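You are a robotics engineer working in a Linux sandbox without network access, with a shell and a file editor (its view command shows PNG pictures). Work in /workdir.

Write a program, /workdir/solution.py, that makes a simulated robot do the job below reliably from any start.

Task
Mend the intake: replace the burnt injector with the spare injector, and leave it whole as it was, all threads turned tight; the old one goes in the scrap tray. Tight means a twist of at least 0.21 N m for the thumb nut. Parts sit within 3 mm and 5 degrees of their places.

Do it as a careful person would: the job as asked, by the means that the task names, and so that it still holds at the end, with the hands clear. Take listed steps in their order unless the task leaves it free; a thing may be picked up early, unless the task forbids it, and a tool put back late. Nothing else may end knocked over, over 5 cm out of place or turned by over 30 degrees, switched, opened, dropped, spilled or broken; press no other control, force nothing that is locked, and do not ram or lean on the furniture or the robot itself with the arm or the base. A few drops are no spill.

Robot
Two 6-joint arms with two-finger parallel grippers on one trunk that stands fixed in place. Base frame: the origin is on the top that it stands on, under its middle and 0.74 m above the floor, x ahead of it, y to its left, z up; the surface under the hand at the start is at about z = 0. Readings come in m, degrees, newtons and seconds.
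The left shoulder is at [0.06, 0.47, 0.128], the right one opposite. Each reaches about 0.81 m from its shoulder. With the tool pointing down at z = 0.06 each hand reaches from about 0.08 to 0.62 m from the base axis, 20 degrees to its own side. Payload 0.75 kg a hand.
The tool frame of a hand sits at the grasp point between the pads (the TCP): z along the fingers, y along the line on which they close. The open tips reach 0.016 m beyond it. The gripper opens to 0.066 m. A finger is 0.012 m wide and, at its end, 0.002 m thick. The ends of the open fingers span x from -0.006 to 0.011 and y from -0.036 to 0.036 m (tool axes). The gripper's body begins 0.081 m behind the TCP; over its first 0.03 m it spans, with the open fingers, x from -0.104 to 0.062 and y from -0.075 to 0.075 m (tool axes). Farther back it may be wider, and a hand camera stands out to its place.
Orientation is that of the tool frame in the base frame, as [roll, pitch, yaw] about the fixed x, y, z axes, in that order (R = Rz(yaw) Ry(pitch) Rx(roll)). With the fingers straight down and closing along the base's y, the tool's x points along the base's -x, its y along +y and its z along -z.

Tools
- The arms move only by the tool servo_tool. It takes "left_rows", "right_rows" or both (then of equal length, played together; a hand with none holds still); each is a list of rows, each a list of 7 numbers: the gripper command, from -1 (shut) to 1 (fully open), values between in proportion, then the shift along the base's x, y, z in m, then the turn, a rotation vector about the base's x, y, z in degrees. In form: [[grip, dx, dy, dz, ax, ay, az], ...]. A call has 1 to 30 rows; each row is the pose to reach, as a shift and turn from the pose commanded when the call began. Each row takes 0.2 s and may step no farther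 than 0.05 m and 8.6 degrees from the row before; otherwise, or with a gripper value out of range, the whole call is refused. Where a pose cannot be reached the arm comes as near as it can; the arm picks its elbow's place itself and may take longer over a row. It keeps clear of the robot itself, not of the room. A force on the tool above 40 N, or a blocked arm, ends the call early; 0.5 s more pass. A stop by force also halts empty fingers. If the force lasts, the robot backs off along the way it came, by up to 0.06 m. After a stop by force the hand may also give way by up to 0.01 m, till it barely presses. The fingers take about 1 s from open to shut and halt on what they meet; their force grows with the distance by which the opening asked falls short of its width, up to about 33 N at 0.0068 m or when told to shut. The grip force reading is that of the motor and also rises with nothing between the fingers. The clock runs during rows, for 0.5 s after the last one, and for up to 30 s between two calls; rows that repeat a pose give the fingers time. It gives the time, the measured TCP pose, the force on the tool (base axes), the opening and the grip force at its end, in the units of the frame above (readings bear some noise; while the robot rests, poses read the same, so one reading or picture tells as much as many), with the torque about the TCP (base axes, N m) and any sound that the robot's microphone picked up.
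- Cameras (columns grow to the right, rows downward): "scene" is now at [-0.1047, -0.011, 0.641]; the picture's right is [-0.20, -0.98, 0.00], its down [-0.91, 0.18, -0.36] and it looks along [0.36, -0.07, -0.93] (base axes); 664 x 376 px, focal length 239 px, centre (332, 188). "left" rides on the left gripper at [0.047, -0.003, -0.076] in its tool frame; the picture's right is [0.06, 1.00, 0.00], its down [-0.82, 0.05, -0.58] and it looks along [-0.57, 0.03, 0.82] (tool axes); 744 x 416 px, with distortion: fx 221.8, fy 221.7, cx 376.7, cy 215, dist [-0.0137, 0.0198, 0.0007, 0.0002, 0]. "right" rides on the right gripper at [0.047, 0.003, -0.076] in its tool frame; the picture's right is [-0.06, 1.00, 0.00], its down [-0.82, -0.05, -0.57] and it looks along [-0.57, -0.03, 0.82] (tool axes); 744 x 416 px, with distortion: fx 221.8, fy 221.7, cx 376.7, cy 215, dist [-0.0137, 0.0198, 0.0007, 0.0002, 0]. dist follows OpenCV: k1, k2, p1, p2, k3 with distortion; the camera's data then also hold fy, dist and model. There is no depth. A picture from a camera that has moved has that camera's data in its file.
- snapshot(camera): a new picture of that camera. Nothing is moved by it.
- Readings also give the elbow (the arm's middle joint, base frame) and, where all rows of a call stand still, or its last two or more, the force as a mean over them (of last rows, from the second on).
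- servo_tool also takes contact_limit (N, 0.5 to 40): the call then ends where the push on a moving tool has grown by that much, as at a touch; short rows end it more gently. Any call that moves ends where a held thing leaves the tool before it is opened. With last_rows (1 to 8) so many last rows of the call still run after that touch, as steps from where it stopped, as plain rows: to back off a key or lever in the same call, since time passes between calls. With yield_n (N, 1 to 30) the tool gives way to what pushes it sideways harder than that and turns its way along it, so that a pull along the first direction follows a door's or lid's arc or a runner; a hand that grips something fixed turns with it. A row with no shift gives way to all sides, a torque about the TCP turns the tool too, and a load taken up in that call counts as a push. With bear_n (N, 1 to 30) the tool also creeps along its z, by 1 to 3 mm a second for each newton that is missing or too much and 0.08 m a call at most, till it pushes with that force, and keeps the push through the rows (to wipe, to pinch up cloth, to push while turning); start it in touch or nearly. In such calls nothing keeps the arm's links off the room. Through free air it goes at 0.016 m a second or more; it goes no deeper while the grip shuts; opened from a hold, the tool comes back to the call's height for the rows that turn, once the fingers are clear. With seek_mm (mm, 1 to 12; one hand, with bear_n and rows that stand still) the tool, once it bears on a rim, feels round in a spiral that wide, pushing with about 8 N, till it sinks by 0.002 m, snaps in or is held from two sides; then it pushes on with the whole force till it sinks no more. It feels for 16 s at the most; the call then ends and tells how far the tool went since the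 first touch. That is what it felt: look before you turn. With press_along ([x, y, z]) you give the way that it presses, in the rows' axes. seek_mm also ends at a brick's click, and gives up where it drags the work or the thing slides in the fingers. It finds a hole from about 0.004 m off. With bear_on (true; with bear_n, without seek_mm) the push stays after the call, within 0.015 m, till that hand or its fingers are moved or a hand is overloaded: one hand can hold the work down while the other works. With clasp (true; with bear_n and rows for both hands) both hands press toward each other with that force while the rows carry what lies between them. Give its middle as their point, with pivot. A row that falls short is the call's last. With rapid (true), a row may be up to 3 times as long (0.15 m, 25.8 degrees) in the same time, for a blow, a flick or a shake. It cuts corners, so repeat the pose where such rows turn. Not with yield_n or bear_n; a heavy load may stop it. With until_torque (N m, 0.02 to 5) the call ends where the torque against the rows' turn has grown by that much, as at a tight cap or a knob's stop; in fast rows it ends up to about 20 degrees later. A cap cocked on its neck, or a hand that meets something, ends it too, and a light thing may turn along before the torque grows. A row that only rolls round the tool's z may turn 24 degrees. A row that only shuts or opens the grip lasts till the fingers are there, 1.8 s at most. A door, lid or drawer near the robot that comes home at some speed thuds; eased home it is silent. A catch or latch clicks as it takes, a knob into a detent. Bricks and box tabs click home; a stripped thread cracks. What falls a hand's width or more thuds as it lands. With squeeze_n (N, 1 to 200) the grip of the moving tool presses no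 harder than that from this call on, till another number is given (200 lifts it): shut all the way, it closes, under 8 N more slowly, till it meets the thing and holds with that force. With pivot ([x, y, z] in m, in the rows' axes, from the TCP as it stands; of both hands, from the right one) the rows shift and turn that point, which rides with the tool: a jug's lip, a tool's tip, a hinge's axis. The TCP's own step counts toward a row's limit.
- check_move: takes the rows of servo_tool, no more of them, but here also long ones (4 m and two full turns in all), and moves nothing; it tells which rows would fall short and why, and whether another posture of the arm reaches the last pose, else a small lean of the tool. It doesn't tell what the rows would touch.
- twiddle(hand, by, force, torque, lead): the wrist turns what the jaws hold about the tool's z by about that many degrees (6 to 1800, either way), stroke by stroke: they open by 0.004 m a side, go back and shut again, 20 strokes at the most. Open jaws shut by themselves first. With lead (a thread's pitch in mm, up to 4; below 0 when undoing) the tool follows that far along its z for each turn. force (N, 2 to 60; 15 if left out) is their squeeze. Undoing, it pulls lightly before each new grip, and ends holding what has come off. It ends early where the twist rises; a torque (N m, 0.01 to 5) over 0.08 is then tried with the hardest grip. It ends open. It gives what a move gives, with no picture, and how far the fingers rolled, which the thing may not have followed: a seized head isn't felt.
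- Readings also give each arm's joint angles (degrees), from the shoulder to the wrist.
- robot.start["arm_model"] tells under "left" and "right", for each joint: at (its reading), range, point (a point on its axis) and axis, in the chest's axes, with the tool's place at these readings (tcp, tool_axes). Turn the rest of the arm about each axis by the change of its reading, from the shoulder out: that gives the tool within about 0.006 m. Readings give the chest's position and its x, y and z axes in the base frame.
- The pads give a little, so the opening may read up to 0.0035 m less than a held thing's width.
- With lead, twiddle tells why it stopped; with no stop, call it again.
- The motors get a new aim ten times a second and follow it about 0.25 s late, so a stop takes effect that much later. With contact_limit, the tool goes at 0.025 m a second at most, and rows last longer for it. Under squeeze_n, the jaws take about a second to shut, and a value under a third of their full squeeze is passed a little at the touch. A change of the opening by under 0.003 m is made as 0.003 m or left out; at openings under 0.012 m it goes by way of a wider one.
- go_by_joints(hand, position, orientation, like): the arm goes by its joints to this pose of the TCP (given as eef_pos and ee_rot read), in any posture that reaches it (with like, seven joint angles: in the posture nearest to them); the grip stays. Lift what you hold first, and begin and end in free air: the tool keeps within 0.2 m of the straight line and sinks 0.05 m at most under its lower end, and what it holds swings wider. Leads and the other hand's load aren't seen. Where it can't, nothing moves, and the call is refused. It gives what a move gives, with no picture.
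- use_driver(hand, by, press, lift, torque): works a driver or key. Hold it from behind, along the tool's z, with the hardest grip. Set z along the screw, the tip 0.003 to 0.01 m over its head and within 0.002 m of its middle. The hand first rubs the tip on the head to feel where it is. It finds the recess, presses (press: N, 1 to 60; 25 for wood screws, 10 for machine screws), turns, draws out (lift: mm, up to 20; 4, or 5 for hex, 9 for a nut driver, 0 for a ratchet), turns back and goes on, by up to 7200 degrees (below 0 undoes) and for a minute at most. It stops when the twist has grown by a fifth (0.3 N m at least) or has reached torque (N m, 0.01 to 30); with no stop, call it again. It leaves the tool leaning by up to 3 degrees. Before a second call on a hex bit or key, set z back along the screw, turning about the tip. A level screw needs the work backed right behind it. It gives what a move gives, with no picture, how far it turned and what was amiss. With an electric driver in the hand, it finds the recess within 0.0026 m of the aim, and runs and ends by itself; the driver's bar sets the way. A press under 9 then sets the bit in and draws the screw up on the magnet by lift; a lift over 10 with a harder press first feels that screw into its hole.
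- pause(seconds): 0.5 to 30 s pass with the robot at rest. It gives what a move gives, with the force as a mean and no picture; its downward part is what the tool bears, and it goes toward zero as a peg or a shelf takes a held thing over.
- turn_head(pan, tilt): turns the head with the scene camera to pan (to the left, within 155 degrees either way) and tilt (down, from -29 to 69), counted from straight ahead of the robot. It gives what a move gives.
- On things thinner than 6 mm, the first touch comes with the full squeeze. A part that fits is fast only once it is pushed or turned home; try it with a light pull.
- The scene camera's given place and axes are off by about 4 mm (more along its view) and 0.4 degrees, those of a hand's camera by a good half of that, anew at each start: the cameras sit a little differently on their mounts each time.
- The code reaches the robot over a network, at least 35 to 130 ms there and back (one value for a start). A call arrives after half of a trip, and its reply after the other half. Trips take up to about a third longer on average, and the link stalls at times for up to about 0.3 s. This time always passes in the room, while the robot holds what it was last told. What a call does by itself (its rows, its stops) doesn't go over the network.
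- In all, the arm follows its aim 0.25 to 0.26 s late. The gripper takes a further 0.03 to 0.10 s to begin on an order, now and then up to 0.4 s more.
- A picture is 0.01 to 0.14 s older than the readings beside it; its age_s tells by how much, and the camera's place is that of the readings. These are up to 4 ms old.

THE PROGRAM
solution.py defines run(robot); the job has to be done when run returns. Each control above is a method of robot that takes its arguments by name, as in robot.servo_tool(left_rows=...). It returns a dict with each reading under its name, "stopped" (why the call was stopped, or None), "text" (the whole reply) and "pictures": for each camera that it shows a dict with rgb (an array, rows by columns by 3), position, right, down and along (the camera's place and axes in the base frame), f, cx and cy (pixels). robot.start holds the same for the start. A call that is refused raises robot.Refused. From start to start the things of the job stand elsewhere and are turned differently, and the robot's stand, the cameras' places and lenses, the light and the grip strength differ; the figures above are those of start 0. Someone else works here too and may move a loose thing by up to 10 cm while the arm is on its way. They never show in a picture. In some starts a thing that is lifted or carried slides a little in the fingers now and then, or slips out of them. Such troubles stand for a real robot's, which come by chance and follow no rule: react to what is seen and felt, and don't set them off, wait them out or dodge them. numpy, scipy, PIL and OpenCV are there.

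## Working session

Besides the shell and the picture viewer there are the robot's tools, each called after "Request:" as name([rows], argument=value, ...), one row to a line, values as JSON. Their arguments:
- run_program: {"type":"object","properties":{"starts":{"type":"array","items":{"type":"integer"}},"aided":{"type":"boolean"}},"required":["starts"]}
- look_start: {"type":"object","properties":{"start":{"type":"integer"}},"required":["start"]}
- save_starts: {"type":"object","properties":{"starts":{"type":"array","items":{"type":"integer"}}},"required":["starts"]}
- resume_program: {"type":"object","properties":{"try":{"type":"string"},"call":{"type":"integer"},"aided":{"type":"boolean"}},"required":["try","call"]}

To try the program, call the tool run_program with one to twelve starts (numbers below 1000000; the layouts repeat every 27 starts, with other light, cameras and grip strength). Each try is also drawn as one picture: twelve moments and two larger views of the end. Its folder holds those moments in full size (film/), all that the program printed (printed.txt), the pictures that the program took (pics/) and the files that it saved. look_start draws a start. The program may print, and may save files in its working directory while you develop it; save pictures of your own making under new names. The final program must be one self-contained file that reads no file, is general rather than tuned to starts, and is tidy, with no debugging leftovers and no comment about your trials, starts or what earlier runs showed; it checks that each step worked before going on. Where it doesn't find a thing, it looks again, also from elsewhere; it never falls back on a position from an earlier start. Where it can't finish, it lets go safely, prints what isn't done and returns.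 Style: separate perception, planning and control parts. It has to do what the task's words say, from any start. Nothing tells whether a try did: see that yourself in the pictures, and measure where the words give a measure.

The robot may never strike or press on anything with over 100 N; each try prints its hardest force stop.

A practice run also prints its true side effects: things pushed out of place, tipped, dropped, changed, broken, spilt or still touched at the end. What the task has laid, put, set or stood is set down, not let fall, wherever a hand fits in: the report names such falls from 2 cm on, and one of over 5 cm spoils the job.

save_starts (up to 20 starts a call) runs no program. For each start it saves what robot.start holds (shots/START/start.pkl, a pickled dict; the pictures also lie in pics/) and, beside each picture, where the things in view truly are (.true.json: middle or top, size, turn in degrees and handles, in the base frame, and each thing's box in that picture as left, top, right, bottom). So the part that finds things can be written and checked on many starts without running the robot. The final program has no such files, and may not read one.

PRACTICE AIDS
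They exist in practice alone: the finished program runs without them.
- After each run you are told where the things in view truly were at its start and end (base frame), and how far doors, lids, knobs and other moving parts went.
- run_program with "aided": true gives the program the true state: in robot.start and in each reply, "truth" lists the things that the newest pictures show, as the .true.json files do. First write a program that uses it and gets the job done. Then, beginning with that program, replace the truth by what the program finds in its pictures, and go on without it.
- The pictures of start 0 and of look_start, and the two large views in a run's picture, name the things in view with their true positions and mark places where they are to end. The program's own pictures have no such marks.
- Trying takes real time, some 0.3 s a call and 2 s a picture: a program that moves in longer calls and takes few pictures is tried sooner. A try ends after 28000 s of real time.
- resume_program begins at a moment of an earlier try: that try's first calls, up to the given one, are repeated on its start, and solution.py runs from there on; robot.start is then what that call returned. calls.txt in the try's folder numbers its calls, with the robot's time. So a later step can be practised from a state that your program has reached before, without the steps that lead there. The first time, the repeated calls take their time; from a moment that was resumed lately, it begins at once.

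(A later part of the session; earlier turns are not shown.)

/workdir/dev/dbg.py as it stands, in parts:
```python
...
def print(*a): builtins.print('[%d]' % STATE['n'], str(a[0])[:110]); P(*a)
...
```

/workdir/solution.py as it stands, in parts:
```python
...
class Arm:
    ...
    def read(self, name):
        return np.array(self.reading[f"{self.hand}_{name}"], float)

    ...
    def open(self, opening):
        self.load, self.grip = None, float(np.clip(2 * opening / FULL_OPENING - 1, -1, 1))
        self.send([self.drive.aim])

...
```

Request:
run_program(starts=[216,217,218,219,220,221,222,223,224,225,226,227])

```text
start 216: the program ran to its end; ended at 515 s after 352 calls; force stops 0; side effects: none; picture: runs/043_start216/film.png
truly, at the start (base frame, m): spare injector middle [0.078, 0.173, 0.034], turned 44.0 degrees; fuel cap middle [0.12, 0.045, 0.133], turned -90.0 degrees; thumb nut middle [0.12, 0.014, 0.143], turned -90.0 degrees; burnt injector middle [0.113, 0.05, 0.1], turned -90.0 degrees; intake scrap top [0.122, -0.172, 0.004], turned -54.0 degrees; injector change leaflet middle [0.347, 0.033, 0.133], turned -90.0 degrees; scrap tray middle [0.122, -0.172, 0.023], turned -54.0 degrees
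truly, at the end (base frame, m): spare injector middle [0.113, 0.05, 0.1], turned -90.0 degrees; fuel cap middle [0.12, 0.044, 0.133], turned -90.0 degrees; thumb nut middle [0.12, 0.014, 0.143], turned -108.0 degrees; burnt injector middle [0.113, -0.171, 0.038], turned -83.0 degrees; intake scrap top [0.122, -0.172, 0.004], turned -54.0 degrees
The intake is mended.

start 217: the program ran to its end; ended at 505 s after 327 calls; force stops 0; side effects: none; picture: runs/043_start217/film.png
truly, at the start (base frame, m): spare injector middle [0.192, 0.141, 0.034], turned 30.0 degrees; fuel cap middle [0.12, 0.045, 0.133], turned -90.0 degrees; thumb nut middle [0.12, 0.014, 0.143], turned -90.0 degrees; burnt injector middle [0.113, 0.05, 0.1], turned -90.0 degrees; intake scrap top [0.219, -0.203, 0.004], turned -96.0 degrees; injector change leaflet middle [0.383, 0.138, 0.133], turned -75.0 degrees; scrap tray middle [0.219, -0.203, 0.023], turned -96.0 degrees
truly, at the end (base frame, m): spare injector middle [0.113, 0.05, 0.1], turned -90.0 degrees; fuel cap middle [0.12, 0.045, 0.133], turned -90.0 degrees; thumb nut middle [0.12, 0.014, 0.143], turned -94.0 degrees; burnt injector middle [0.212, -0.197, 0.038], turned -127.0 degrees; intake scrap top [0.219, -0.203, 0.004], turned -96.0 degrees
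The intake is mended.

start 218: the program ran to its end; ended at 482 s after 325 calls; force stops 0; side effects: none; picture: runs/043_start218/film.png
truly, at the start (base frame, m): spare injector middle [0.061, 0.229, 0.034], turned -28.0 degrees; fuel cap middle [0.12, -0.055, 0.133], turned -90.0 degrees; thumb nut middle [0.12, -0.086, 0.143], turned -90.0 degrees; burnt injector middle [0.113, -0.05, 0.1], turned -90.0 degrees; intake scrap top [0.024, -0.244, 0.004], turned -51.0 degrees; injector change leaflet middle [0.385, -0.115, 0.133], turned -96.0 degrees; scrap tray middle [0.024, -0.244, 0.023], turned -51.0 degrees
truly, at the end (base frame, m): spare injector middle [0.113, -0.05, 0.1], turned -89.0 degrees; fuel cap middle [0.12, -0.056, 0.133], turned -89.0 degrees; thumb nut middle [0.12, -0.086, 0.143], turned -78.0 degrees; burnt injector middle [0.017, -0.245, 0.038], turned -81.0 degrees; intake scrap top [0.024, -0.244, 0.004], turned -51.0 degrees
The intake is mended.

start 219: the program ran to its end; ended at 530 s after 371 calls; force stops 0; side effects: none; picture: runs/043_start219/film.png
truly, at the start (base frame, m): spare injector middle [0.534, -0.063, 0.034], turned 57.0 degrees; fuel cap middle [0.38, 0.055, 0.133], turned 90.0 degrees; thumb nut middle [0.38, 0.086, 0.143], turned 90.0 degrees; burnt injector middle [0.387, 0.05, 0.1], turned 90.0 degrees; intake scrap top [0.392, 0.319, 0.004], turned 98.0 degrees; scrap tray middle [0.392, 0.319, 0.023], turned 98.0 degrees; injector change leaflet middle [0.177, -0.042, 0.133], turned 90.0 degrees
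truly, at the end (base frame, m): spare injector middle [0.387, 0.05, 0.1], turned 89.0 degrees; fuel cap middle [0.38, 0.056, 0.133], turned 90.0 degrees; thumb nut middle [0.38, 0.086, 0.143], turned 105.0 degrees; burnt injector middle [0.399, 0.324, 0.038], turned 129.0 degrees; intake scrap top [0.392, 0.319, 0.004], turned 98.0 degrees; scrap tray middle [0.392, 0.319, 0.023], turned 98.0 degrees
The intake is mended.

start 220: the program ran to its end; ended at 490 s after 346 calls; force stops 0; side effects: none; picture: runs/043_start220/film.png
truly, at the start (base frame, m): spare injector middle [0.188, 0.178, 0.034], turned -153.0 degrees; fuel cap middle [0.12, 0.045, 0.133], turned -90.0 degrees; thumb nut middle [0.12, 0.014, 0.143], turned -90.0 degrees; burnt injector middle [0.113, 0.05, 0.1], turned -90.0 degrees; intake scrap top [0.179, -0.149, 0.004], turned -74.0 degrees; injector change leaflet middle [0.43, 0.009, 0.133], turned -106.0 degrees; scrap tray middle [0.179, -0.149, 0.023], turned -74.0 degrees
truly, at the end (base frame, m): spare injector middle [0.113, 0.05, 0.1], turned -89.0 degrees; fuel cap middle [0.12, 0.044, 0.133], turned -90.0 degrees; thumb nut middle [0.12, 0.014, 0.143], turned -101.0 degrees; burnt injector middle [0.17, -0.148, 0.038], turned -103.0 degrees; intake scrap top [0.179, -0.149, 0.004], turned -74.0 degrees
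The intake is mended.

start 221: the program ran to its end; ended at 494 s after 351 calls; force stops 0; side effects: none; picture: runs/043_start221/film.png
truly, at the start (base frame, m): spare injector middle [0.346, -0.319, 0.034], turned 100.0 degrees; fuel cap middle [0.38, -0.145, 0.133], turned 90.0 degrees; thumb nut middle [0.38, -0.114, 0.143], turned 90.0 degrees; burnt injector middle [0.387, -0.15, 0.1], turned 90.0 degrees; intake scrap top [0.404, 0.162, 0.004], turned 101.0 degrees; injector change leaflet middle [0.194, -0.148, 0.133], turned 87.0 degrees
truly, at the end (base frame, m): spare injector middle [0.387, -0.15, 0.1], turned 90.0 degrees; fuel cap middle [0.38, -0.144, 0.133], turned 90.0 degrees; thumb nut middle [0.38, -0.114, 0.143], turned 45.0 degrees; burnt injector middle [0.411, 0.166, 0.038], turned 131.0 degrees; intake scrap top [0.404, 0.162, 0.004], turned 101.0 degrees; injector change leaflet middle [0.194, -0.148, 0.133], turned 87.0 degrees
The intake is mended.

start 222: the program ran to its end; ended at 468 s after 316 calls; force stops 0; side effects: none; picture: runs/043_start222/film.png
truly, at the start (base frame, m): spare injector middle [0.125, 0.224, 0.037], turned 12.0 degrees; fuel cap middle [0.12, -0.055, 0.133], turned -90.0 degrees; thumb nut middle [0.12, -0.086, 0.143], turned -90.0 degrees; burnt injector middle [0.113, -0.05, 0.1], turned -90.0 degrees; intake scrap top [0.045, -0.216, 0.004], turned -108.0 degrees; injector change leaflet middle [0.369, -0.101, 0.133], turned -76.0 degrees; scrap tray middle [0.045, -0.216, 0.023], turned -108.0 degrees
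truly, at the end (base frame, m): spare injector middle [0.113, -0.05, 0.1], turned -90.0 degrees; fuel cap middle [0.12, -0.055, 0.133], turned -90.0 degrees; thumb nut middle [0.12, -0.086, 0.143], turned -63.0 degrees; burnt injector middle [0.037, -0.216, 0.038], turned -78.0 degrees; intake scrap top [0.045, -0.216, 0.004], turned -108.0 degrees
The intake is mended.

start 223: the program ran to its end; ended at 498 s after 342 calls; force stops 0; side effects: none; picture: runs/043_start223/film.png
truly, at the start (base frame, m): spare injector middle [0.136, 0.142, 0.034], turned -102.0 degrees; fuel cap middle [0.12, 0.045, 0.133], turned -90.0 degrees; thumb nut middle [0.12, 0.014, 0.143], turned -90.0 degrees; burnt injector middle [0.113, 0.05, 0.1], turned -90.0 degrees; intake scrap top [0.103, -0.255, 0.004], turned -58.0 degrees; injector change leaflet middle [0.342, -0.073, 0.133], turned -97.0 degrees; scrap tray middle [0.103, -0.255, 0.023], turned -58.0 degrees
truly, at the end (base frame, m): spare injector middle [0.113, 0.05, 0.1], turned -89.0 degrees; fuel cap middle [0.12, 0.044, 0.133], turned -90.0 degrees; thumb nut middle [0.12, 0.014, 0.143], turned -99.0 degrees; burnt injector middle [0.095, -0.255, 0.038], turned -87.0 degrees; intake scrap top [0.103, -0.255, 0.004], turned -58.0 degrees
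The intake is mended.

start 224: the program ran to its end; ended at 517 s after 344 calls; force stops 0; side effects: none; picture: runs/043_start224/film.png
truly, at the start (base frame, m): spare injector middle [0.072, 0.079, 0.034], turned 47.0 degrees; fuel cap middle [0.12, -0.005, 0.133], turned -90.0 degrees; thumb nut middle [0.12, -0.036, 0.143], turned -90.0 degrees; burnt injector middle [0.113, 0.0, 0.1], turned -90.0 degrees; intake scrap top [0.063, -0.166, 0.004], turned -79.0 degrees; injector change leaflet middle [0.324, 0.051, 0.133], turned -77.0 degrees; scrap tray middle [0.063, -0.166, 0.023], turned -79.0 degrees
truly, at the end (base frame, m): spare injector middle [0.113, 0.0, 0.1], turned -90.0 degrees; fuel cap middle [0.12, -0.005, 0.133], turned -90.0 degrees; thumb nut middle [0.12, -0.036, 0.143], turned -108.0 degrees; burnt injector middle [0.055, -0.167, 0.038], turned -78.0 degrees; intake scrap top [0.063, -0.166, 0.004], turned -79.0 degrees
The intake is mended.

start 225: the program ran to its end; ended at 476 s after 326 calls; force stops 0; side effects: none; picture: runs/043_start225/film.png
truly, at the start (base frame, m): spare injector middle [0.148, 0.172, 0.034], turned 131.0 degrees; fuel cap middle [0.12, 0.045, 0.133], turned -90.0 degrees; thumb nut middle [0.12, 0.014, 0.143], turned -90.0 degrees; burnt injector middle [0.113, 0.05, 0.1], turned -90.0 degrees; intake scrap top [0.169, -0.175, 0.004], turned -87.0 degrees; injector change leaflet middle [0.403, 0.099, 0.133], turned -96.0 degrees; scrap tray middle [0.169, -0.175, 0.023], turned -87.0 degrees
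truly, at the end (base frame, m): spare injector middle [0.113, 0.05, 0.1], turned -90.0 degrees; fuel cap middle [0.12, 0.044, 0.133], turned -90.0 degrees; thumb nut middle [0.12, 0.014, 0.143], turned -90.0 degrees; burnt injector middle [0.161, -0.173, 0.038], turned -87.0 degrees; intake scrap top [0.169, -0.175, 0.004], turned -87.0 degrees
The intake is mended.

start 226: the program ran to its end; ended at 465 s after 328 calls; force stops 0; side effects: none; picture: runs/043_start226/film.png
truly, at the start (base frame, m): spare injector middle [0.188, 0.04, 0.034], turned -87.0 degrees; fuel cap middle [0.03, 0.105, 0.133], turned 90.0 degrees; thumb nut middle [0.03, 0.136, 0.143], turned 90.0 degrees; burnt injector middle [0.037, 0.1, 0.1], turned 90.0 degrees; intake scrap top [0.118, 0.255, 0.004], turned 87.0 degrees; scrap tray middle [0.118, 0.255, 0.023], turned 87.0 degrees
truly, at the end (base frame, m): spare injector middle [0.037, 0.1, 0.1], turned 90.0 degrees; fuel cap middle [0.03, 0.105, 0.133], turned 91.0 degrees; thumb nut middle [0.03, 0.136, 0.143], turned 122.0 degrees; burnt injector middle [0.126, 0.258, 0.038], turned 117.0 degrees; intake scrap top [0.118, 0.255, 0.004], turned 87.0 degrees; scrap tray middle [0.118, 0.255, 0.023], turned 87.0 degrees
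Setback while trying to fit the thumb nut: the part slipped out of the fingers.
The intake is mended.

start 227: the program ran to its end; ended at 533 s after 374 calls; force stops 0; side effects: none; picture: runs/043_start227/film.png
truly, at the start (base frame, m): spare injector middle [0.241, 0.185, 0.034], turned -39.0 degrees; fuel cap middle [0.12, 0.045, 0.133], turned -90.0 degrees; thumb nut middle [0.12, 0.014, 0.143], turned -90.0 degrees; burnt injector middle [0.113, 0.05, 0.1], turned -90.0 degrees; intake scrap top [0.062, -0.206, 0.004], turned -103.0 degrees; injector change leaflet middle [0.294, -0.067, 0.133], turned -88.0 degrees; scrap tray middle [0.062, -0.206, 0.023], turned -103.0 degrees
truly, at the end (base frame, m): spare injector middle [0.113, 0.05, 0.1], turned -90.0 degrees; fuel cap middle [0.12, 0.045, 0.133], turned -90.0 degrees; thumb nut middle [0.12, 0.014, 0.143], turned -100.0 degrees; burnt injector middle [0.054, -0.207, 0.038], turned -72.0 degrees; intake scrap top [0.062, -0.205, 0.004], turned -103.0 degrees
Setback while trying to fit the fuel cap: the fuel cap isn't where it was.
The intake is mended.
```

View /workdir/runs/043_start226/film.png

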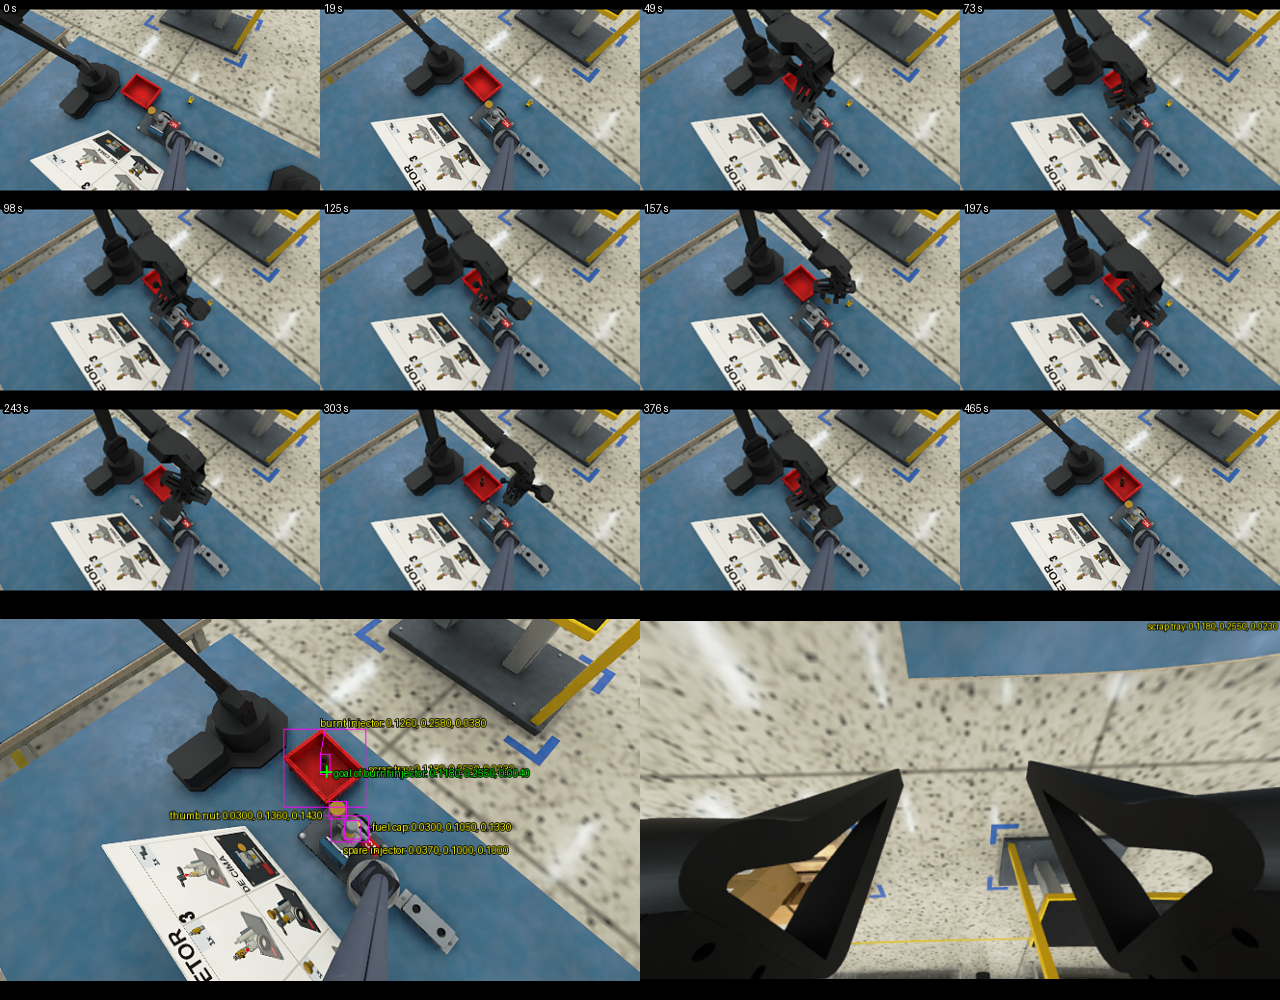

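Request:
run_program(starts=[228,229,230,231,232,233,234,235,236,237,238,239])

```text
start 228: the program ran to its end; ended at 498 s after 332 calls; force stops 0; side effects: none; picture: runs/044_start228/film.png
truly, at the start (base frame, m): spare injector middle [0.162, 0.151, 0.034], turned 35.0 degrees; fuel cap middle [0.12, 0.045, 0.133], turned -90.0 degrees; thumb nut middle [0.12, 0.014, 0.143], turned -90.0 degrees; burnt injector middle [0.113, 0.05, 0.1], turned -90.0 degrees; intake scrap top [0.22, -0.219, 0.004], turned -88.0 degrees; injector change leaflet middle [0.329, 0.157, 0.133], turned -98.0 degrees; scrap tray middle [0.22, -0.219, 0.023], turned -88.0 degrees
truly, at the end (base frame, m): spare injector middle [0.113, 0.05, 0.1], turned -89.0 degrees; fuel cap middle [0.12, 0.045, 0.133], turned -90.0 degrees; thumb nut middle [0.12, 0.014, 0.143], turned -89.0 degrees; burnt injector middle [0.212, -0.215, 0.038], turned -118.0 degrees; intake scrap top [0.22, -0.219, 0.004], turned -88.0 degrees; injector change leaflet middle [0.329, 0.157, 0.133], turned -98.0 degrees; scrap tray middle [0.22, -0.219, 0.023], turned -88.0 degrees
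The intake is mended.

start 229: the program ran to its end; ended at 508 s after 331 calls; force stops 0; side effects: none; picture: runs/044_start229/film.png
truly, at the start (base frame, m): spare injector middle [0.093, 0.036, 0.034], turned -63.0 degrees; fuel cap middle [0.03, 0.105, 0.133], turned 90.0 degrees; thumb nut middle [0.03, 0.136, 0.143], turned 90.0 degrees; burnt injector middle [0.037, 0.1, 0.1], turned 90.0 degrees; intake scrap top [0.111, 0.254, 0.004], turned 74.0 degrees; scrap tray middle [0.111, 0.254, 0.023], turned 74.0 degrees
truly, at the end (base frame, m): spare injector middle [0.037, 0.1, 0.1], turned 90.0 degrees; fuel cap middle [0.03, 0.106, 0.133], turned 90.0 degrees; thumb nut middle [0.03, 0.136, 0.143], turned 118.0 degrees; burnt injector middle [0.12, 0.254, 0.038], turned 105.0 degrees; intake scrap top [0.111, 0.254, 0.004], turned 74.0 degrees
The intake is mended.

start 230: the program ran to its end; ended at 530 s after 339 calls; force stops 0; side effects: none; picture: runs/044_start230/film.png
truly, at the start (base frame, m): spare injector middle [0.194, 0.153, 0.034], turned 132.0 degrees; fuel cap middle [0.12, -0.055, 0.133], turned -90.0 degrees; thumb nut middle [0.12, -0.086, 0.143], turned -90.0 degrees; burnt injector middle [0.113, -0.05, 0.1], turned -90.0 degrees; intake scrap top [0.077, -0.259, 0.004], turned -99.0 degrees; injector change leaflet middle [0.283, -0.149, 0.133], turned -90.0 degrees; scrap tray middle [0.077, -0.259, 0.023], turned -99.0 degrees
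truly, at the end (base frame, m): spare injector middle [0.113, -0.05, 0.1], turned -90.0 degrees; fuel cap middle [0.12, -0.056, 0.133], turned -90.0 degrees; thumb nut middle [0.12, -0.086, 0.143], turned -77.0 degrees; burnt injector middle [0.069, -0.26, 0.038], turned -68.0 degrees; intake scrap top [0.077, -0.259, 0.004], turned -99.0 degrees; injector change leaflet middle [0.283, -0.149, 0.133], turned -90.0 degrees
The intake is mended.

start 231: the program ran to its end; ended at 517 s after 357 calls; force stops 0; side effects: none; picture: runs/044_start231/film.png
truly, at the start (base frame, m): spare injector middle [0.156, 0.313, 0.034], turned -17.0 degrees; fuel cap middle [0.12, 0.045, 0.133], turned -90.0 degrees; thumb nut middle [0.12, 0.014, 0.143], turned -90.0 degrees; burnt injector middle [0.113, 0.05, 0.1], turned -90.0 degrees; intake scrap top [0.118, -0.26, 0.004], turned -116.0 degrees; injector change leaflet middle [0.416, 0.034, 0.133], turned -87.0 degrees; scrap tray middle [0.118, -0.26, 0.023], turned -116.0 degrees
truly, at the end (base frame, m): spare injector middle [0.113, 0.05, 0.1], turned -90.0 degrees; fuel cap middle [0.12, 0.044, 0.133], turned -90.0 degrees; thumb nut middle [0.12, 0.014, 0.143], turned -85.0 degrees; burnt injector middle [0.11, -0.26, 0.038], turned -85.0 degrees; intake scrap top [0.118, -0.26, 0.004], turned -116.0 degrees; scrap tray middle [0.118, -0.26, 0.023], turned -116.0 degrees
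The intake is mended.

start 232: the program ran to its end; ended at 464 s after 323 calls; force stops 0; side effects: none; picture: runs/044_start232/film.png
truly, at the start (base frame, m): spare injector middle [0.214, -0.027, 0.034], turned 116.0 degrees; fuel cap middle [0.12, -0.055, 0.133], turned -90.0 degrees; thumb nut middle [0.12, -0.086, 0.143], turned -90.0 degrees; burnt injector middle [0.113, -0.05, 0.1], turned -90.0 degrees; intake scrap top [0.02, -0.238, 0.004], turned -62.0 degrees
truly, at the end (base frame, m): spare injector middle [0.113, -0.05, 0.1], turned -91.0 degrees; fuel cap middle [0.12, -0.055, 0.133], turned -91.0 degrees; thumb nut middle [0.12, -0.086, 0.143], turned -74.0 degrees; burnt injector middle [0.012, -0.241, 0.038], turned -62.0 degrees; intake scrap top [0.02, -0.238, 0.004], turned -62.0 degrees
The intake is mended.

start 233: the program ran to its end; ended at 530 s after 352 calls; force stops 0; side effects: none; picture: runs/044_start233/film.png
truly, at the start (base frame, m): spare injector middle [0.201, 0.042, 0.034], turned -152.0 degrees; fuel cap middle [0.12, 0.045, 0.133], turned -90.0 degrees; thumb nut middle [0.12, 0.014, 0.143], turned -90.0 degrees; burnt injector middle [0.113, 0.05, 0.1], turned -90.0 degrees; intake scrap top [0.114, -0.141, 0.004], turned -80.0 degrees; injector change leaflet middle [0.385, -0.055, 0.133], turned -97.0 degrees; scrap tray middle [0.114, -0.141, 0.023], turned -80.0 degrees
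truly, at the end (base frame, m): spare injector middle [0.113, 0.05, 0.1], turned -90.0 degrees; fuel cap middle [0.12, 0.044, 0.133], turned -90.0 degrees; thumb nut middle [0.12, 0.014, 0.143], turned -86.0 degrees; burnt injector middle [0.105, -0.14, 0.038], turned -80.0 degrees; intake scrap top [0.114, -0.141, 0.004], turned -80.0 degrees
The intake is mended.

start 234: the program ran to its end; ended at 492 s after 332 calls; force stops 0; side effects: none; picture: runs/044_start234/film.png
truly, at the start (base frame, m): spare injector middle [0.009, 0.131, 0.034], turned -41.0 degrees; fuel cap middle [0.12, 0.045, 0.133], turned -90.0 degrees; thumb nut middle [0.12, 0.014, 0.143], turned -90.0 degrees; burnt injector middle [0.113, 0.05, 0.1], turned -90.0 degrees; intake scrap top [0.052, -0.163, 0.004], turned -91.0 degrees; injector change leaflet middle [0.357, 0.072, 0.133], turned -75.0 degrees
truly, at the end (base frame, m): spare injector middle [0.113, 0.05, 0.1], turned -90.0 degrees; fuel cap middle [0.12, 0.045, 0.133], turned -90.0 degrees; thumb nut middle [0.12, 0.014, 0.143], turned -107.0 degrees; burnt injector middle [0.043, -0.162, 0.038], turned -91.0 degrees; intake scrap top [0.052, -0.163, 0.004], turned -91.0 degrees
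The intake is mended.

start 235: the program ran to its end; ended at 520 s after 349 calls; force stops 0; side effects: none; picture: runs/044_start235/film.png
truly, at the start (base frame, m): spare injector middle [0.147, 0.202, 0.034], turned -52.0 degrees; fuel cap middle [0.12, 0.045, 0.133], turned -90.0 degrees; thumb nut middle [0.12, 0.014, 0.143], turned -90.0 degrees; burnt injector middle [0.113, 0.05, 0.1], turned -90.0 degrees; intake scrap top [0.038, -0.206, 0.004], turned -121.0 degrees; injector change leaflet middle [0.389, 0.095, 0.133], turned -77.0 degrees
truly, at the end (base frame, m): spare injector middle [0.113, 0.05, 0.1], turned -90.0 degrees; fuel cap middle [0.12, 0.045, 0.133], turned -90.0 degrees; thumb nut middle [0.12, 0.014, 0.143], turned -88.0 degrees; burnt injector middle [0.029, -0.205, 0.038], turned -91.0 degrees; intake scrap top [0.038, -0.206, 0.004], turned -121.0 degrees
The intake is mended.

start 236: the program ran to its end; ended at 530 s after 368 calls; force stops 0; side effects: none; picture: runs/044_start236/film.png
truly, at the start (base frame, m): spare injector middle [0.127, 0.135, 0.034], turned 69.0 degrees; fuel cap middle [0.12, 0.045, 0.133], turned -90.0 degrees; thumb nut middle [0.12, 0.014, 0.143], turned -90.0 degrees; burnt injector middle [0.113, 0.05, 0.1], turned -90.0 degrees; intake scrap top [0.109, -0.209, 0.004], turned -56.0 degrees; injector change leaflet middle [0.36, -0.014, 0.133], turned -89.0 degrees; scrap tray middle [0.109, -0.209, 0.023], turned -56.0 degrees
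truly, at the end (base frame, m): spare injector middle [0.113, 0.05, 0.1], turned -90.0 degrees; fuel cap middle [0.12, 0.045, 0.133], turned -90.0 degrees; thumb nut middle [0.12, 0.014, 0.143], turned -142.0 degrees; burnt injector middle [0.101, -0.208, 0.038], turned -86.0 degrees; intake scrap top [0.109, -0.209, 0.004], turned -56.0 degrees
The intake is mended.

start 237: the program ran to its end; ended at 566 s after 389 calls; force stops 0; side effects: none; picture: runs/044_start237/film.png
truly, at the start (base frame, m): spare injector middle [0.183, 0.142, 0.034], turned 173.0 degrees; fuel cap middle [0.12, 0.045, 0.133], turned -90.0 degrees; thumb nut middle [0.12, 0.014, 0.143], turned -90.0 degrees; burnt injector middle [0.113, 0.05, 0.1], turned -90.0 degrees; intake scrap top [0.036, -0.186, 0.004], turned -115.0 degrees; injector change leaflet middle [0.38, -0.079, 0.133], turned -75.0 degrees; scrap tray middle [0.036, -0.186, 0.023], turned -115.0 degrees
truly, at the end (base frame, m): spare injector middle [0.113, 0.05, 0.1], turned -90.0 degrees; fuel cap middle [0.12, 0.044, 0.133], turned -90.0 degrees; thumb nut middle [0.12, 0.014, 0.143], turned -97.0 degrees; burnt injector middle [0.027, -0.188, 0.038], turned -85.0 degrees; intake scrap top [0.036, -0.186, 0.004], turned -115.0 degrees
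The intake is mended.

start 238: the program ran to its end; ended at 525 s after 329 calls; force stops 0; side effects: none; picture: runs/044_start238/film.png
truly, at the start (base frame, m): spare injector middle [0.017, 0.144, 0.034], turned 168.0 degrees; fuel cap middle [0.12, -0.055, 0.133], turned -90.0 degrees; thumb nut middle [0.12, -0.086, 0.143], turned -90.0 degrees; burnt injector middle [0.113, -0.05, 0.1], turned -90.0 degrees; intake scrap top [0.059, -0.241, 0.004], turned -63.0 degrees; scrap tray middle [0.059, -0.241, 0.023], turned -63.0 degrees
truly, at the end (base frame, m): spare injector middle [0.113, -0.05, 0.1], turned -90.0 degrees; fuel cap middle [0.12, -0.056, 0.133], turned -90.0 degrees; thumb nut middle [0.12, -0.086, 0.143], turned -50.0 degrees; burnt injector middle [0.05, -0.24, 0.038], turned -93.0 degrees; intake scrap top [0.059, -0.241, 0.004], turned -63.0 degrees
The intake is mended.

start 239: the program ran to its end; ended at 628 s after 408 calls; force stops 0; side effects: none; picture: runs/044_start239/film.png
truly, at the start (base frame, m): spare injector middle [0.168, 0.196, 0.009], turned 47.0 degrees; fuel cap middle [0.12, 0.095, 0.133], turned -90.0 degrees; thumb nut middle [0.12, 0.064, 0.143], turned -90.0 degrees; burnt injector middle [0.113, 0.1, 0.1], turned -90.0 degrees; intake scrap top [0.044, -0.171, 0.004], turned -55.0 degrees
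truly, at the end (base frame, m): spare injector middle [0.113, 0.1, 0.1], turned -90.0 degrees; fuel cap middle [0.12, 0.095, 0.133], turned -90.0 degrees; thumb nut middle [0.12, 0.064, 0.143], turned -99.0 degrees; burnt injector middle [0.04, -0.176, 0.038], turned -25.0 degrees; intake scrap top [0.044, -0.171, 0.004], turned -55.0 degrees
The intake is mended.
```

```bash
cd /workdir; cat dev/src/[1-6]*.py | diff - solution.py && echo same; wc -l solution.py; python3 -c "import ast;ast.parse(open('solution.py').read());print('parses')"; grep -nE "open\(|truth|pickle|imwrite|\.save\(|np\.load|start [0-9]" solution.py; ls runs | tail -5
```

```text
same
2319 solution.py
parses
1823:    def open(self, opening):
1917:                    self.arm.open(FULL_OPENING)
2028:        self.arm.open(max(self.arm.opening, self.arm.width + FINGER_ROOM))
2063:        self.arm.open(contact.opening)
2111:            arm.open(contact.opening)
2162:        self.arm.open(nut.grips[0].width + FINGER_ROOM)
2172:            arm.open(width + FINGER_ROOM)
044_start235
044_start236
044_start237
044_start238
044_start239
```

Request:
run_program(starts=[240,241,242])

```text
start 240: the program ran to its end; ended at 525 s after 326 calls; force stops 0; side effects: none; picture: runs/045_start240/film.png
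truly, at the start (base frame, m): spare injector middle [0.104, 0.109, 0.037], turned -109.0 degrees; fuel cap middle [0.12, -0.055, 0.133], turned -90.0 degrees; thumb nut middle [0.12, -0.086, 0.143], turned -90.0 degrees; burnt injector middle [0.113, -0.05, 0.1], turned -90.0 degrees; intake scrap top [0.023, -0.224, 0.004], turned -75.0 degrees; scrap tray middle [0.023, -0.224, 0.023], turned -75.0 degrees
truly, at the end (base frame, m): spare injector middle [0.113, -0.05, 0.1], turned -89.0 degrees; fuel cap middle [0.12, -0.055, 0.133], turned -90.0 degrees; thumb nut middle [0.12, -0.086, 0.143], turned -60.0 degrees; burnt injector middle [0.015, -0.225, 0.038], turned -74.0 degrees; intake scrap top [0.023, -0.224, 0.004], turned -75.0 degrees
The intake is mended.

start 241: the program ran to its end; ended at 542 s after 343 calls; force stops 0; side effects: none; picture: runs/045_start241/film.png
truly, at the start (base frame, m): spare injector middle [-0.001, 0.251, 0.034], turned 164.0 degrees; fuel cap middle [0.12, 0.045, 0.133], turned -90.0 degrees; thumb nut middle [0.12, 0.014, 0.143], turned -90.0 degrees; burnt injector middle [0.113, 0.05, 0.1], turned -90.0 degrees; intake scrap top [0.173, -0.251, 0.004], turned -59.0 degrees; injector change leaflet middle [0.296, 0.114, 0.133], turned -87.0 degrees; scrap tray middle [0.173, -0.251, 0.023], turned -59.0 degrees
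truly, at the end (base frame, m): spare injector middle [0.113, 0.05, 0.1], turned -90.0 degrees; fuel cap middle [0.12, 0.045, 0.133], turned -90.0 degrees; thumb nut middle [0.12, 0.014, 0.143], turned -138.0 degrees; burnt injector middle [0.166, -0.247, 0.038], turned -119.0 degrees; intake scrap top [0.173, -0.251, 0.004], turned -59.0 degrees; scrap tray middle [0.173, -0.251, 0.023], turned -59.0 degrees
The intake is mended.

start 242: the program ran to its end; ended at 485 s after 329 calls; force stops 0; side effects: none; picture: runs/045_start242/film.png
truly, at the start (base frame, m): spare injector middle [0.081, 0.156, 0.034], turned -138.0 degrees; fuel cap middle [0.12, 0.045, 0.133], turned -90.0 degrees; thumb nut middle [0.12, 0.014, 0.143], turned -90.0 degrees; burnt injector middle [0.113, 0.05, 0.1], turned -90.0 degrees; intake scrap top [0.217, -0.246, 0.004], turned -81.0 degrees; injector change leaflet middle [0.389, 0.109, 0.133], turned -88.0 degrees; scrap tray middle [0.217, -0.246, 0.023], turned -81.0 degrees
truly, at the end (base frame, m): spare injector middle [0.113, 0.05, 0.1], turned -89.0 degrees; fuel cap middle [0.12, 0.045, 0.133], turned -90.0 degrees; thumb nut middle [0.12, 0.014, 0.143], turned -100.0 degrees; burnt injector middle [0.208, -0.244, 0.038], turned -112.0 degrees; intake scrap top [0.217, -0.246, 0.004], turned -81.0 degrees; scrap tray middle [0.217, -0.246, 0.023], turned -81.0 degrees
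The intake is mended.
```

```bash
cd /workdir/runs; for d in 045_start24*; do echo == $d; cat $d/printed.txt; grep -iE "thud|crack|sound" $d/calls.txt | head; done; echo; for d in 043_* 044_*; do echo "$d: $(tr '\n' '|' < $d/printed.txt | cut -c1-250)"; done
```

```text
== 045_start240
The intake is mended.
== 045_start241
The intake is mended.
== 045_start242
The intake is mended.

043_start216: The intake is mended.|
043_start217: The intake is mended.|
043_start218: The intake is mended.|
043_start219: The intake is mended.|
043_start220: The intake is mended.|
043_start221: The intake is mended.|
043_start222: The intake is mended.|
043_start223: The intake is mended.|
043_start224: The intake is mended.|
043_start225: The intake is mended.|
043_start226: Setback while trying to fit the thumb nut: the part slipped out of the fingers.|The intake is mended.|
043_start227: Setback while trying to fit the fuel cap: the fuel cap isn't where it was.|The intake is mended.|
044_start228: The intake is mended.|
044_start229: The intake is mended.|
044_start230: The intake is mended.|
044_start231: The intake is mended.|
044_start232: The intake is mended.|
044_start233: The intake is mended.|
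044_start234: The intake is mended.|
044_start235: The intake is mended.|
044_start236: The intake is mended.|
044_start237: The intake is mended.|
044_start238: The intake is mended.|
044_start239: The intake is mended.|
```

View /workdir/runs/045_start240/film.png

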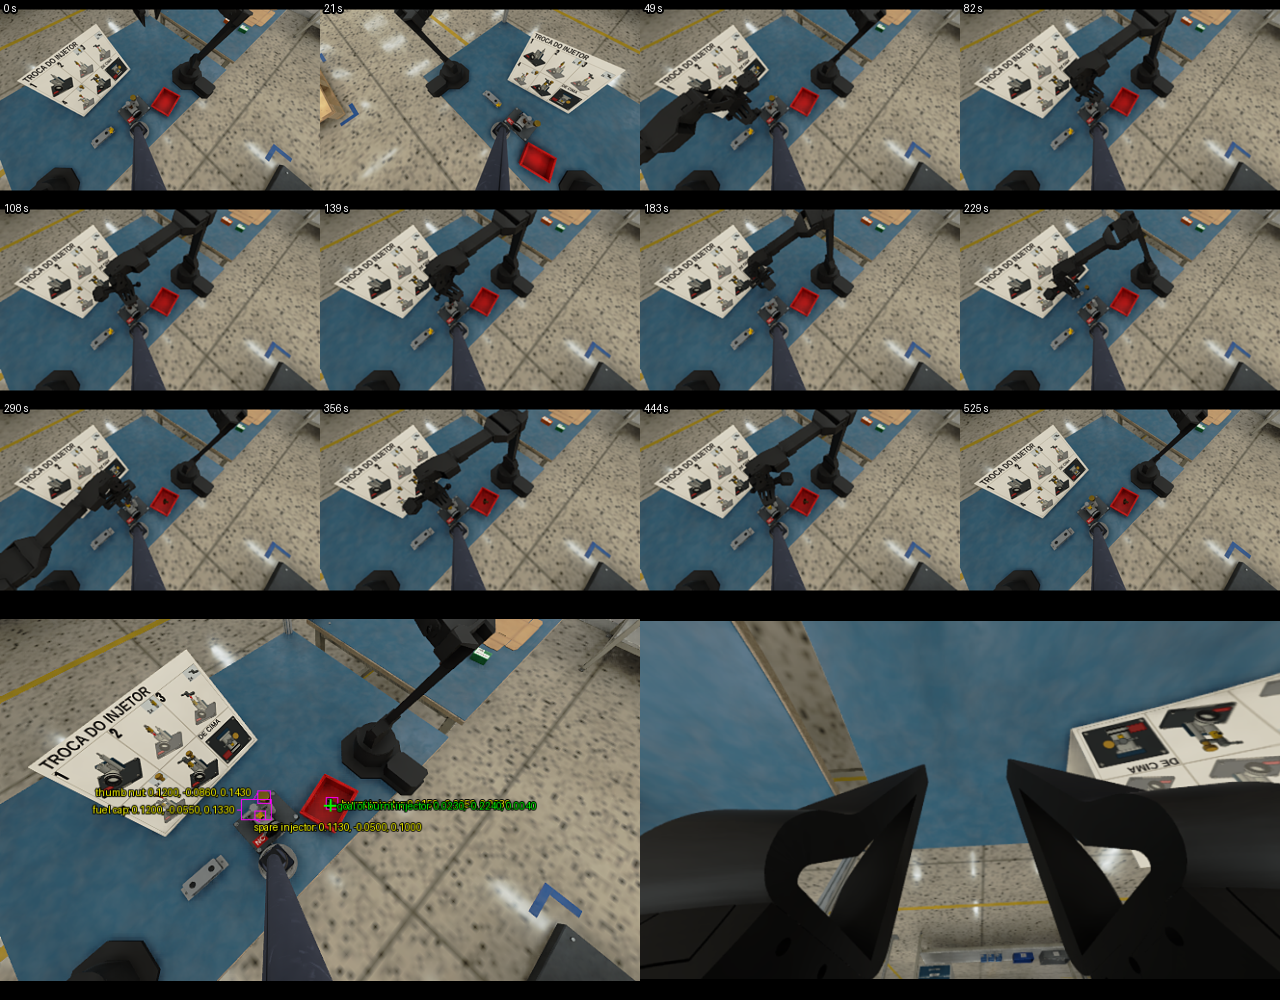

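View /workdir/runs/045_start241/film.png

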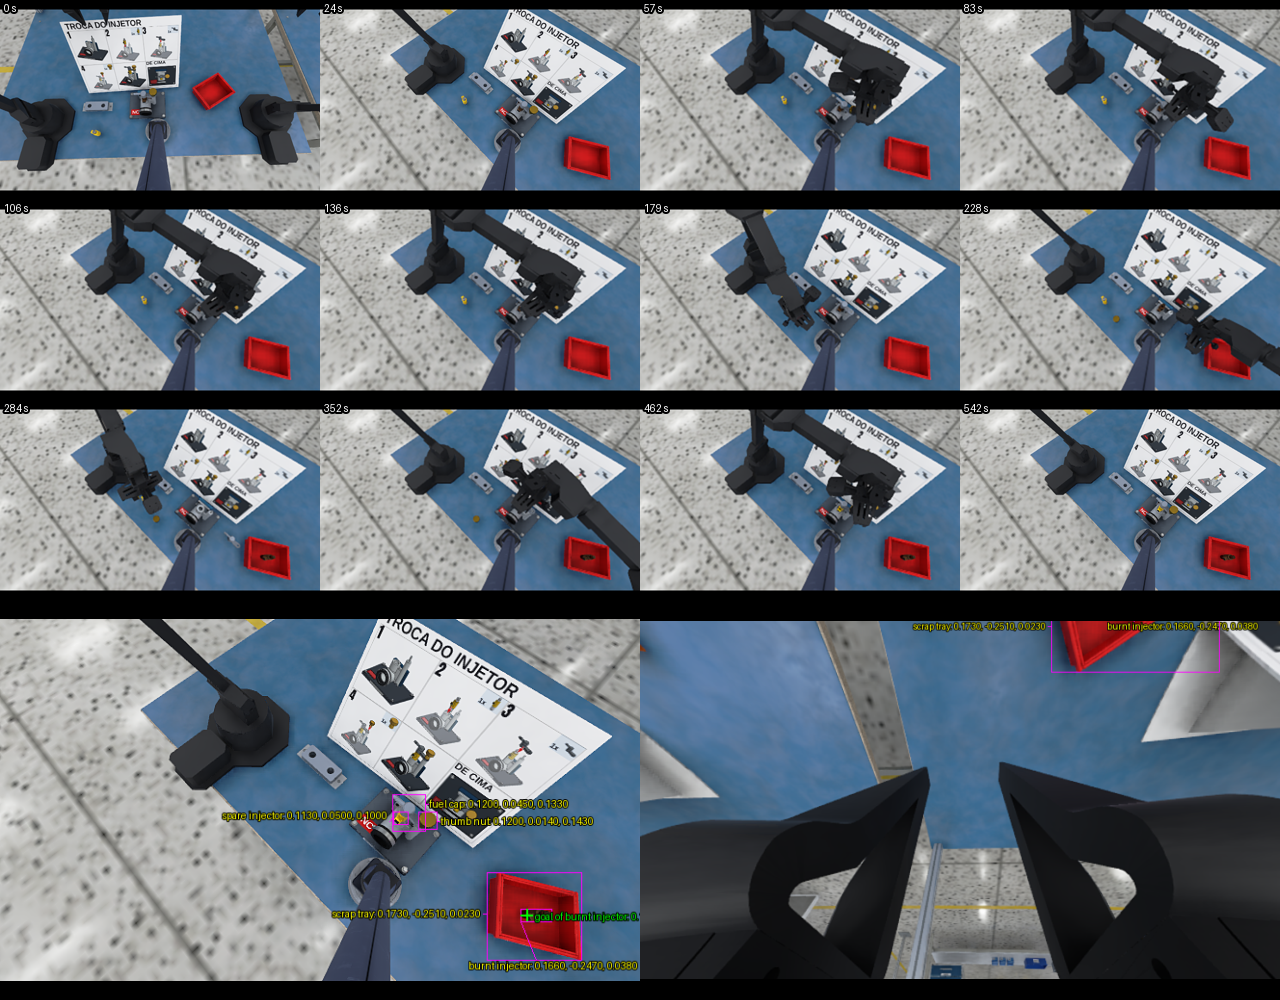

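View /workdir/runs/045_start242/film.png

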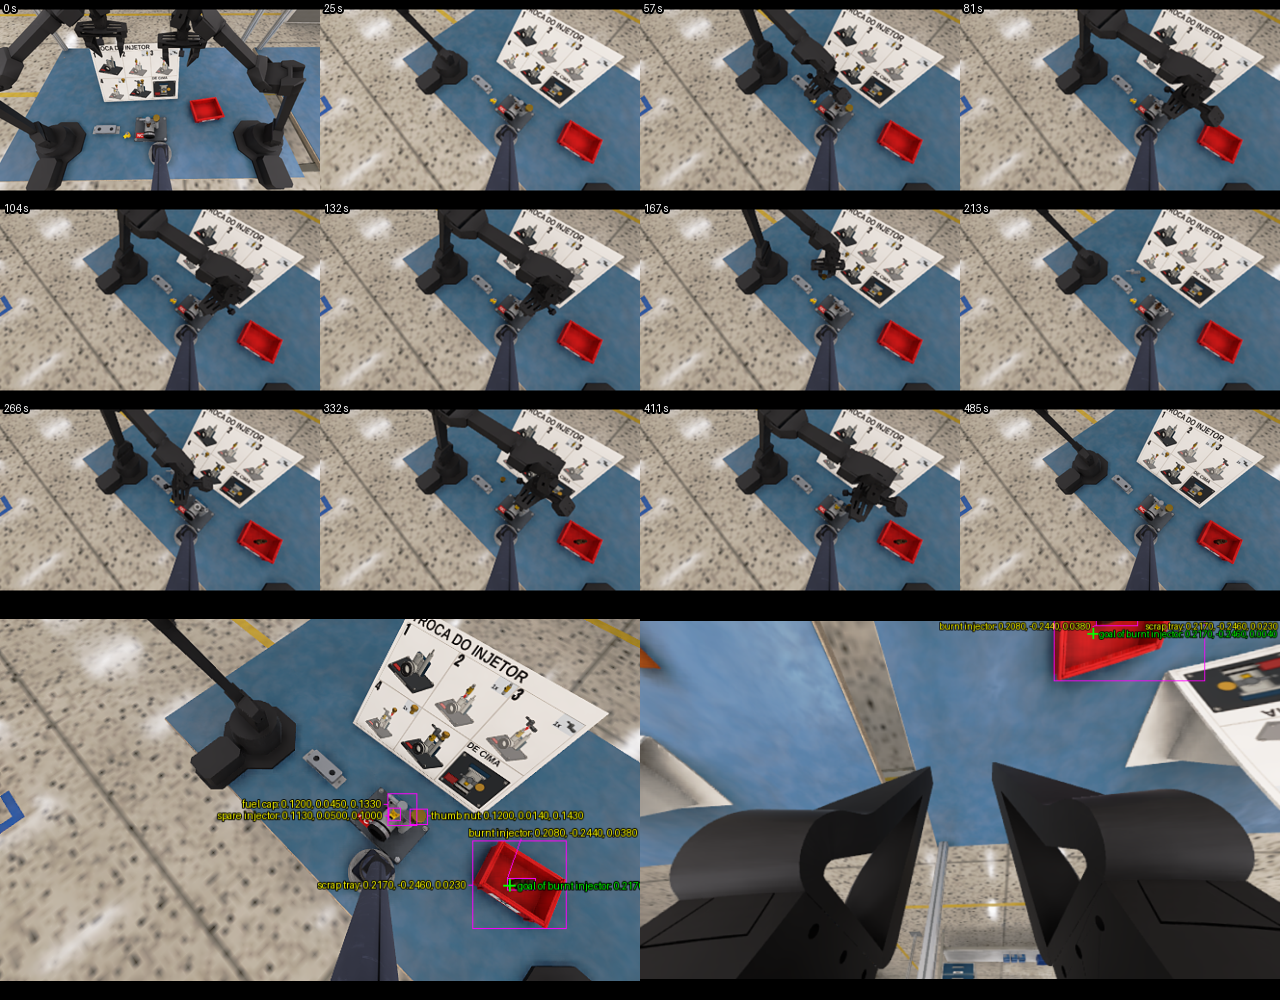

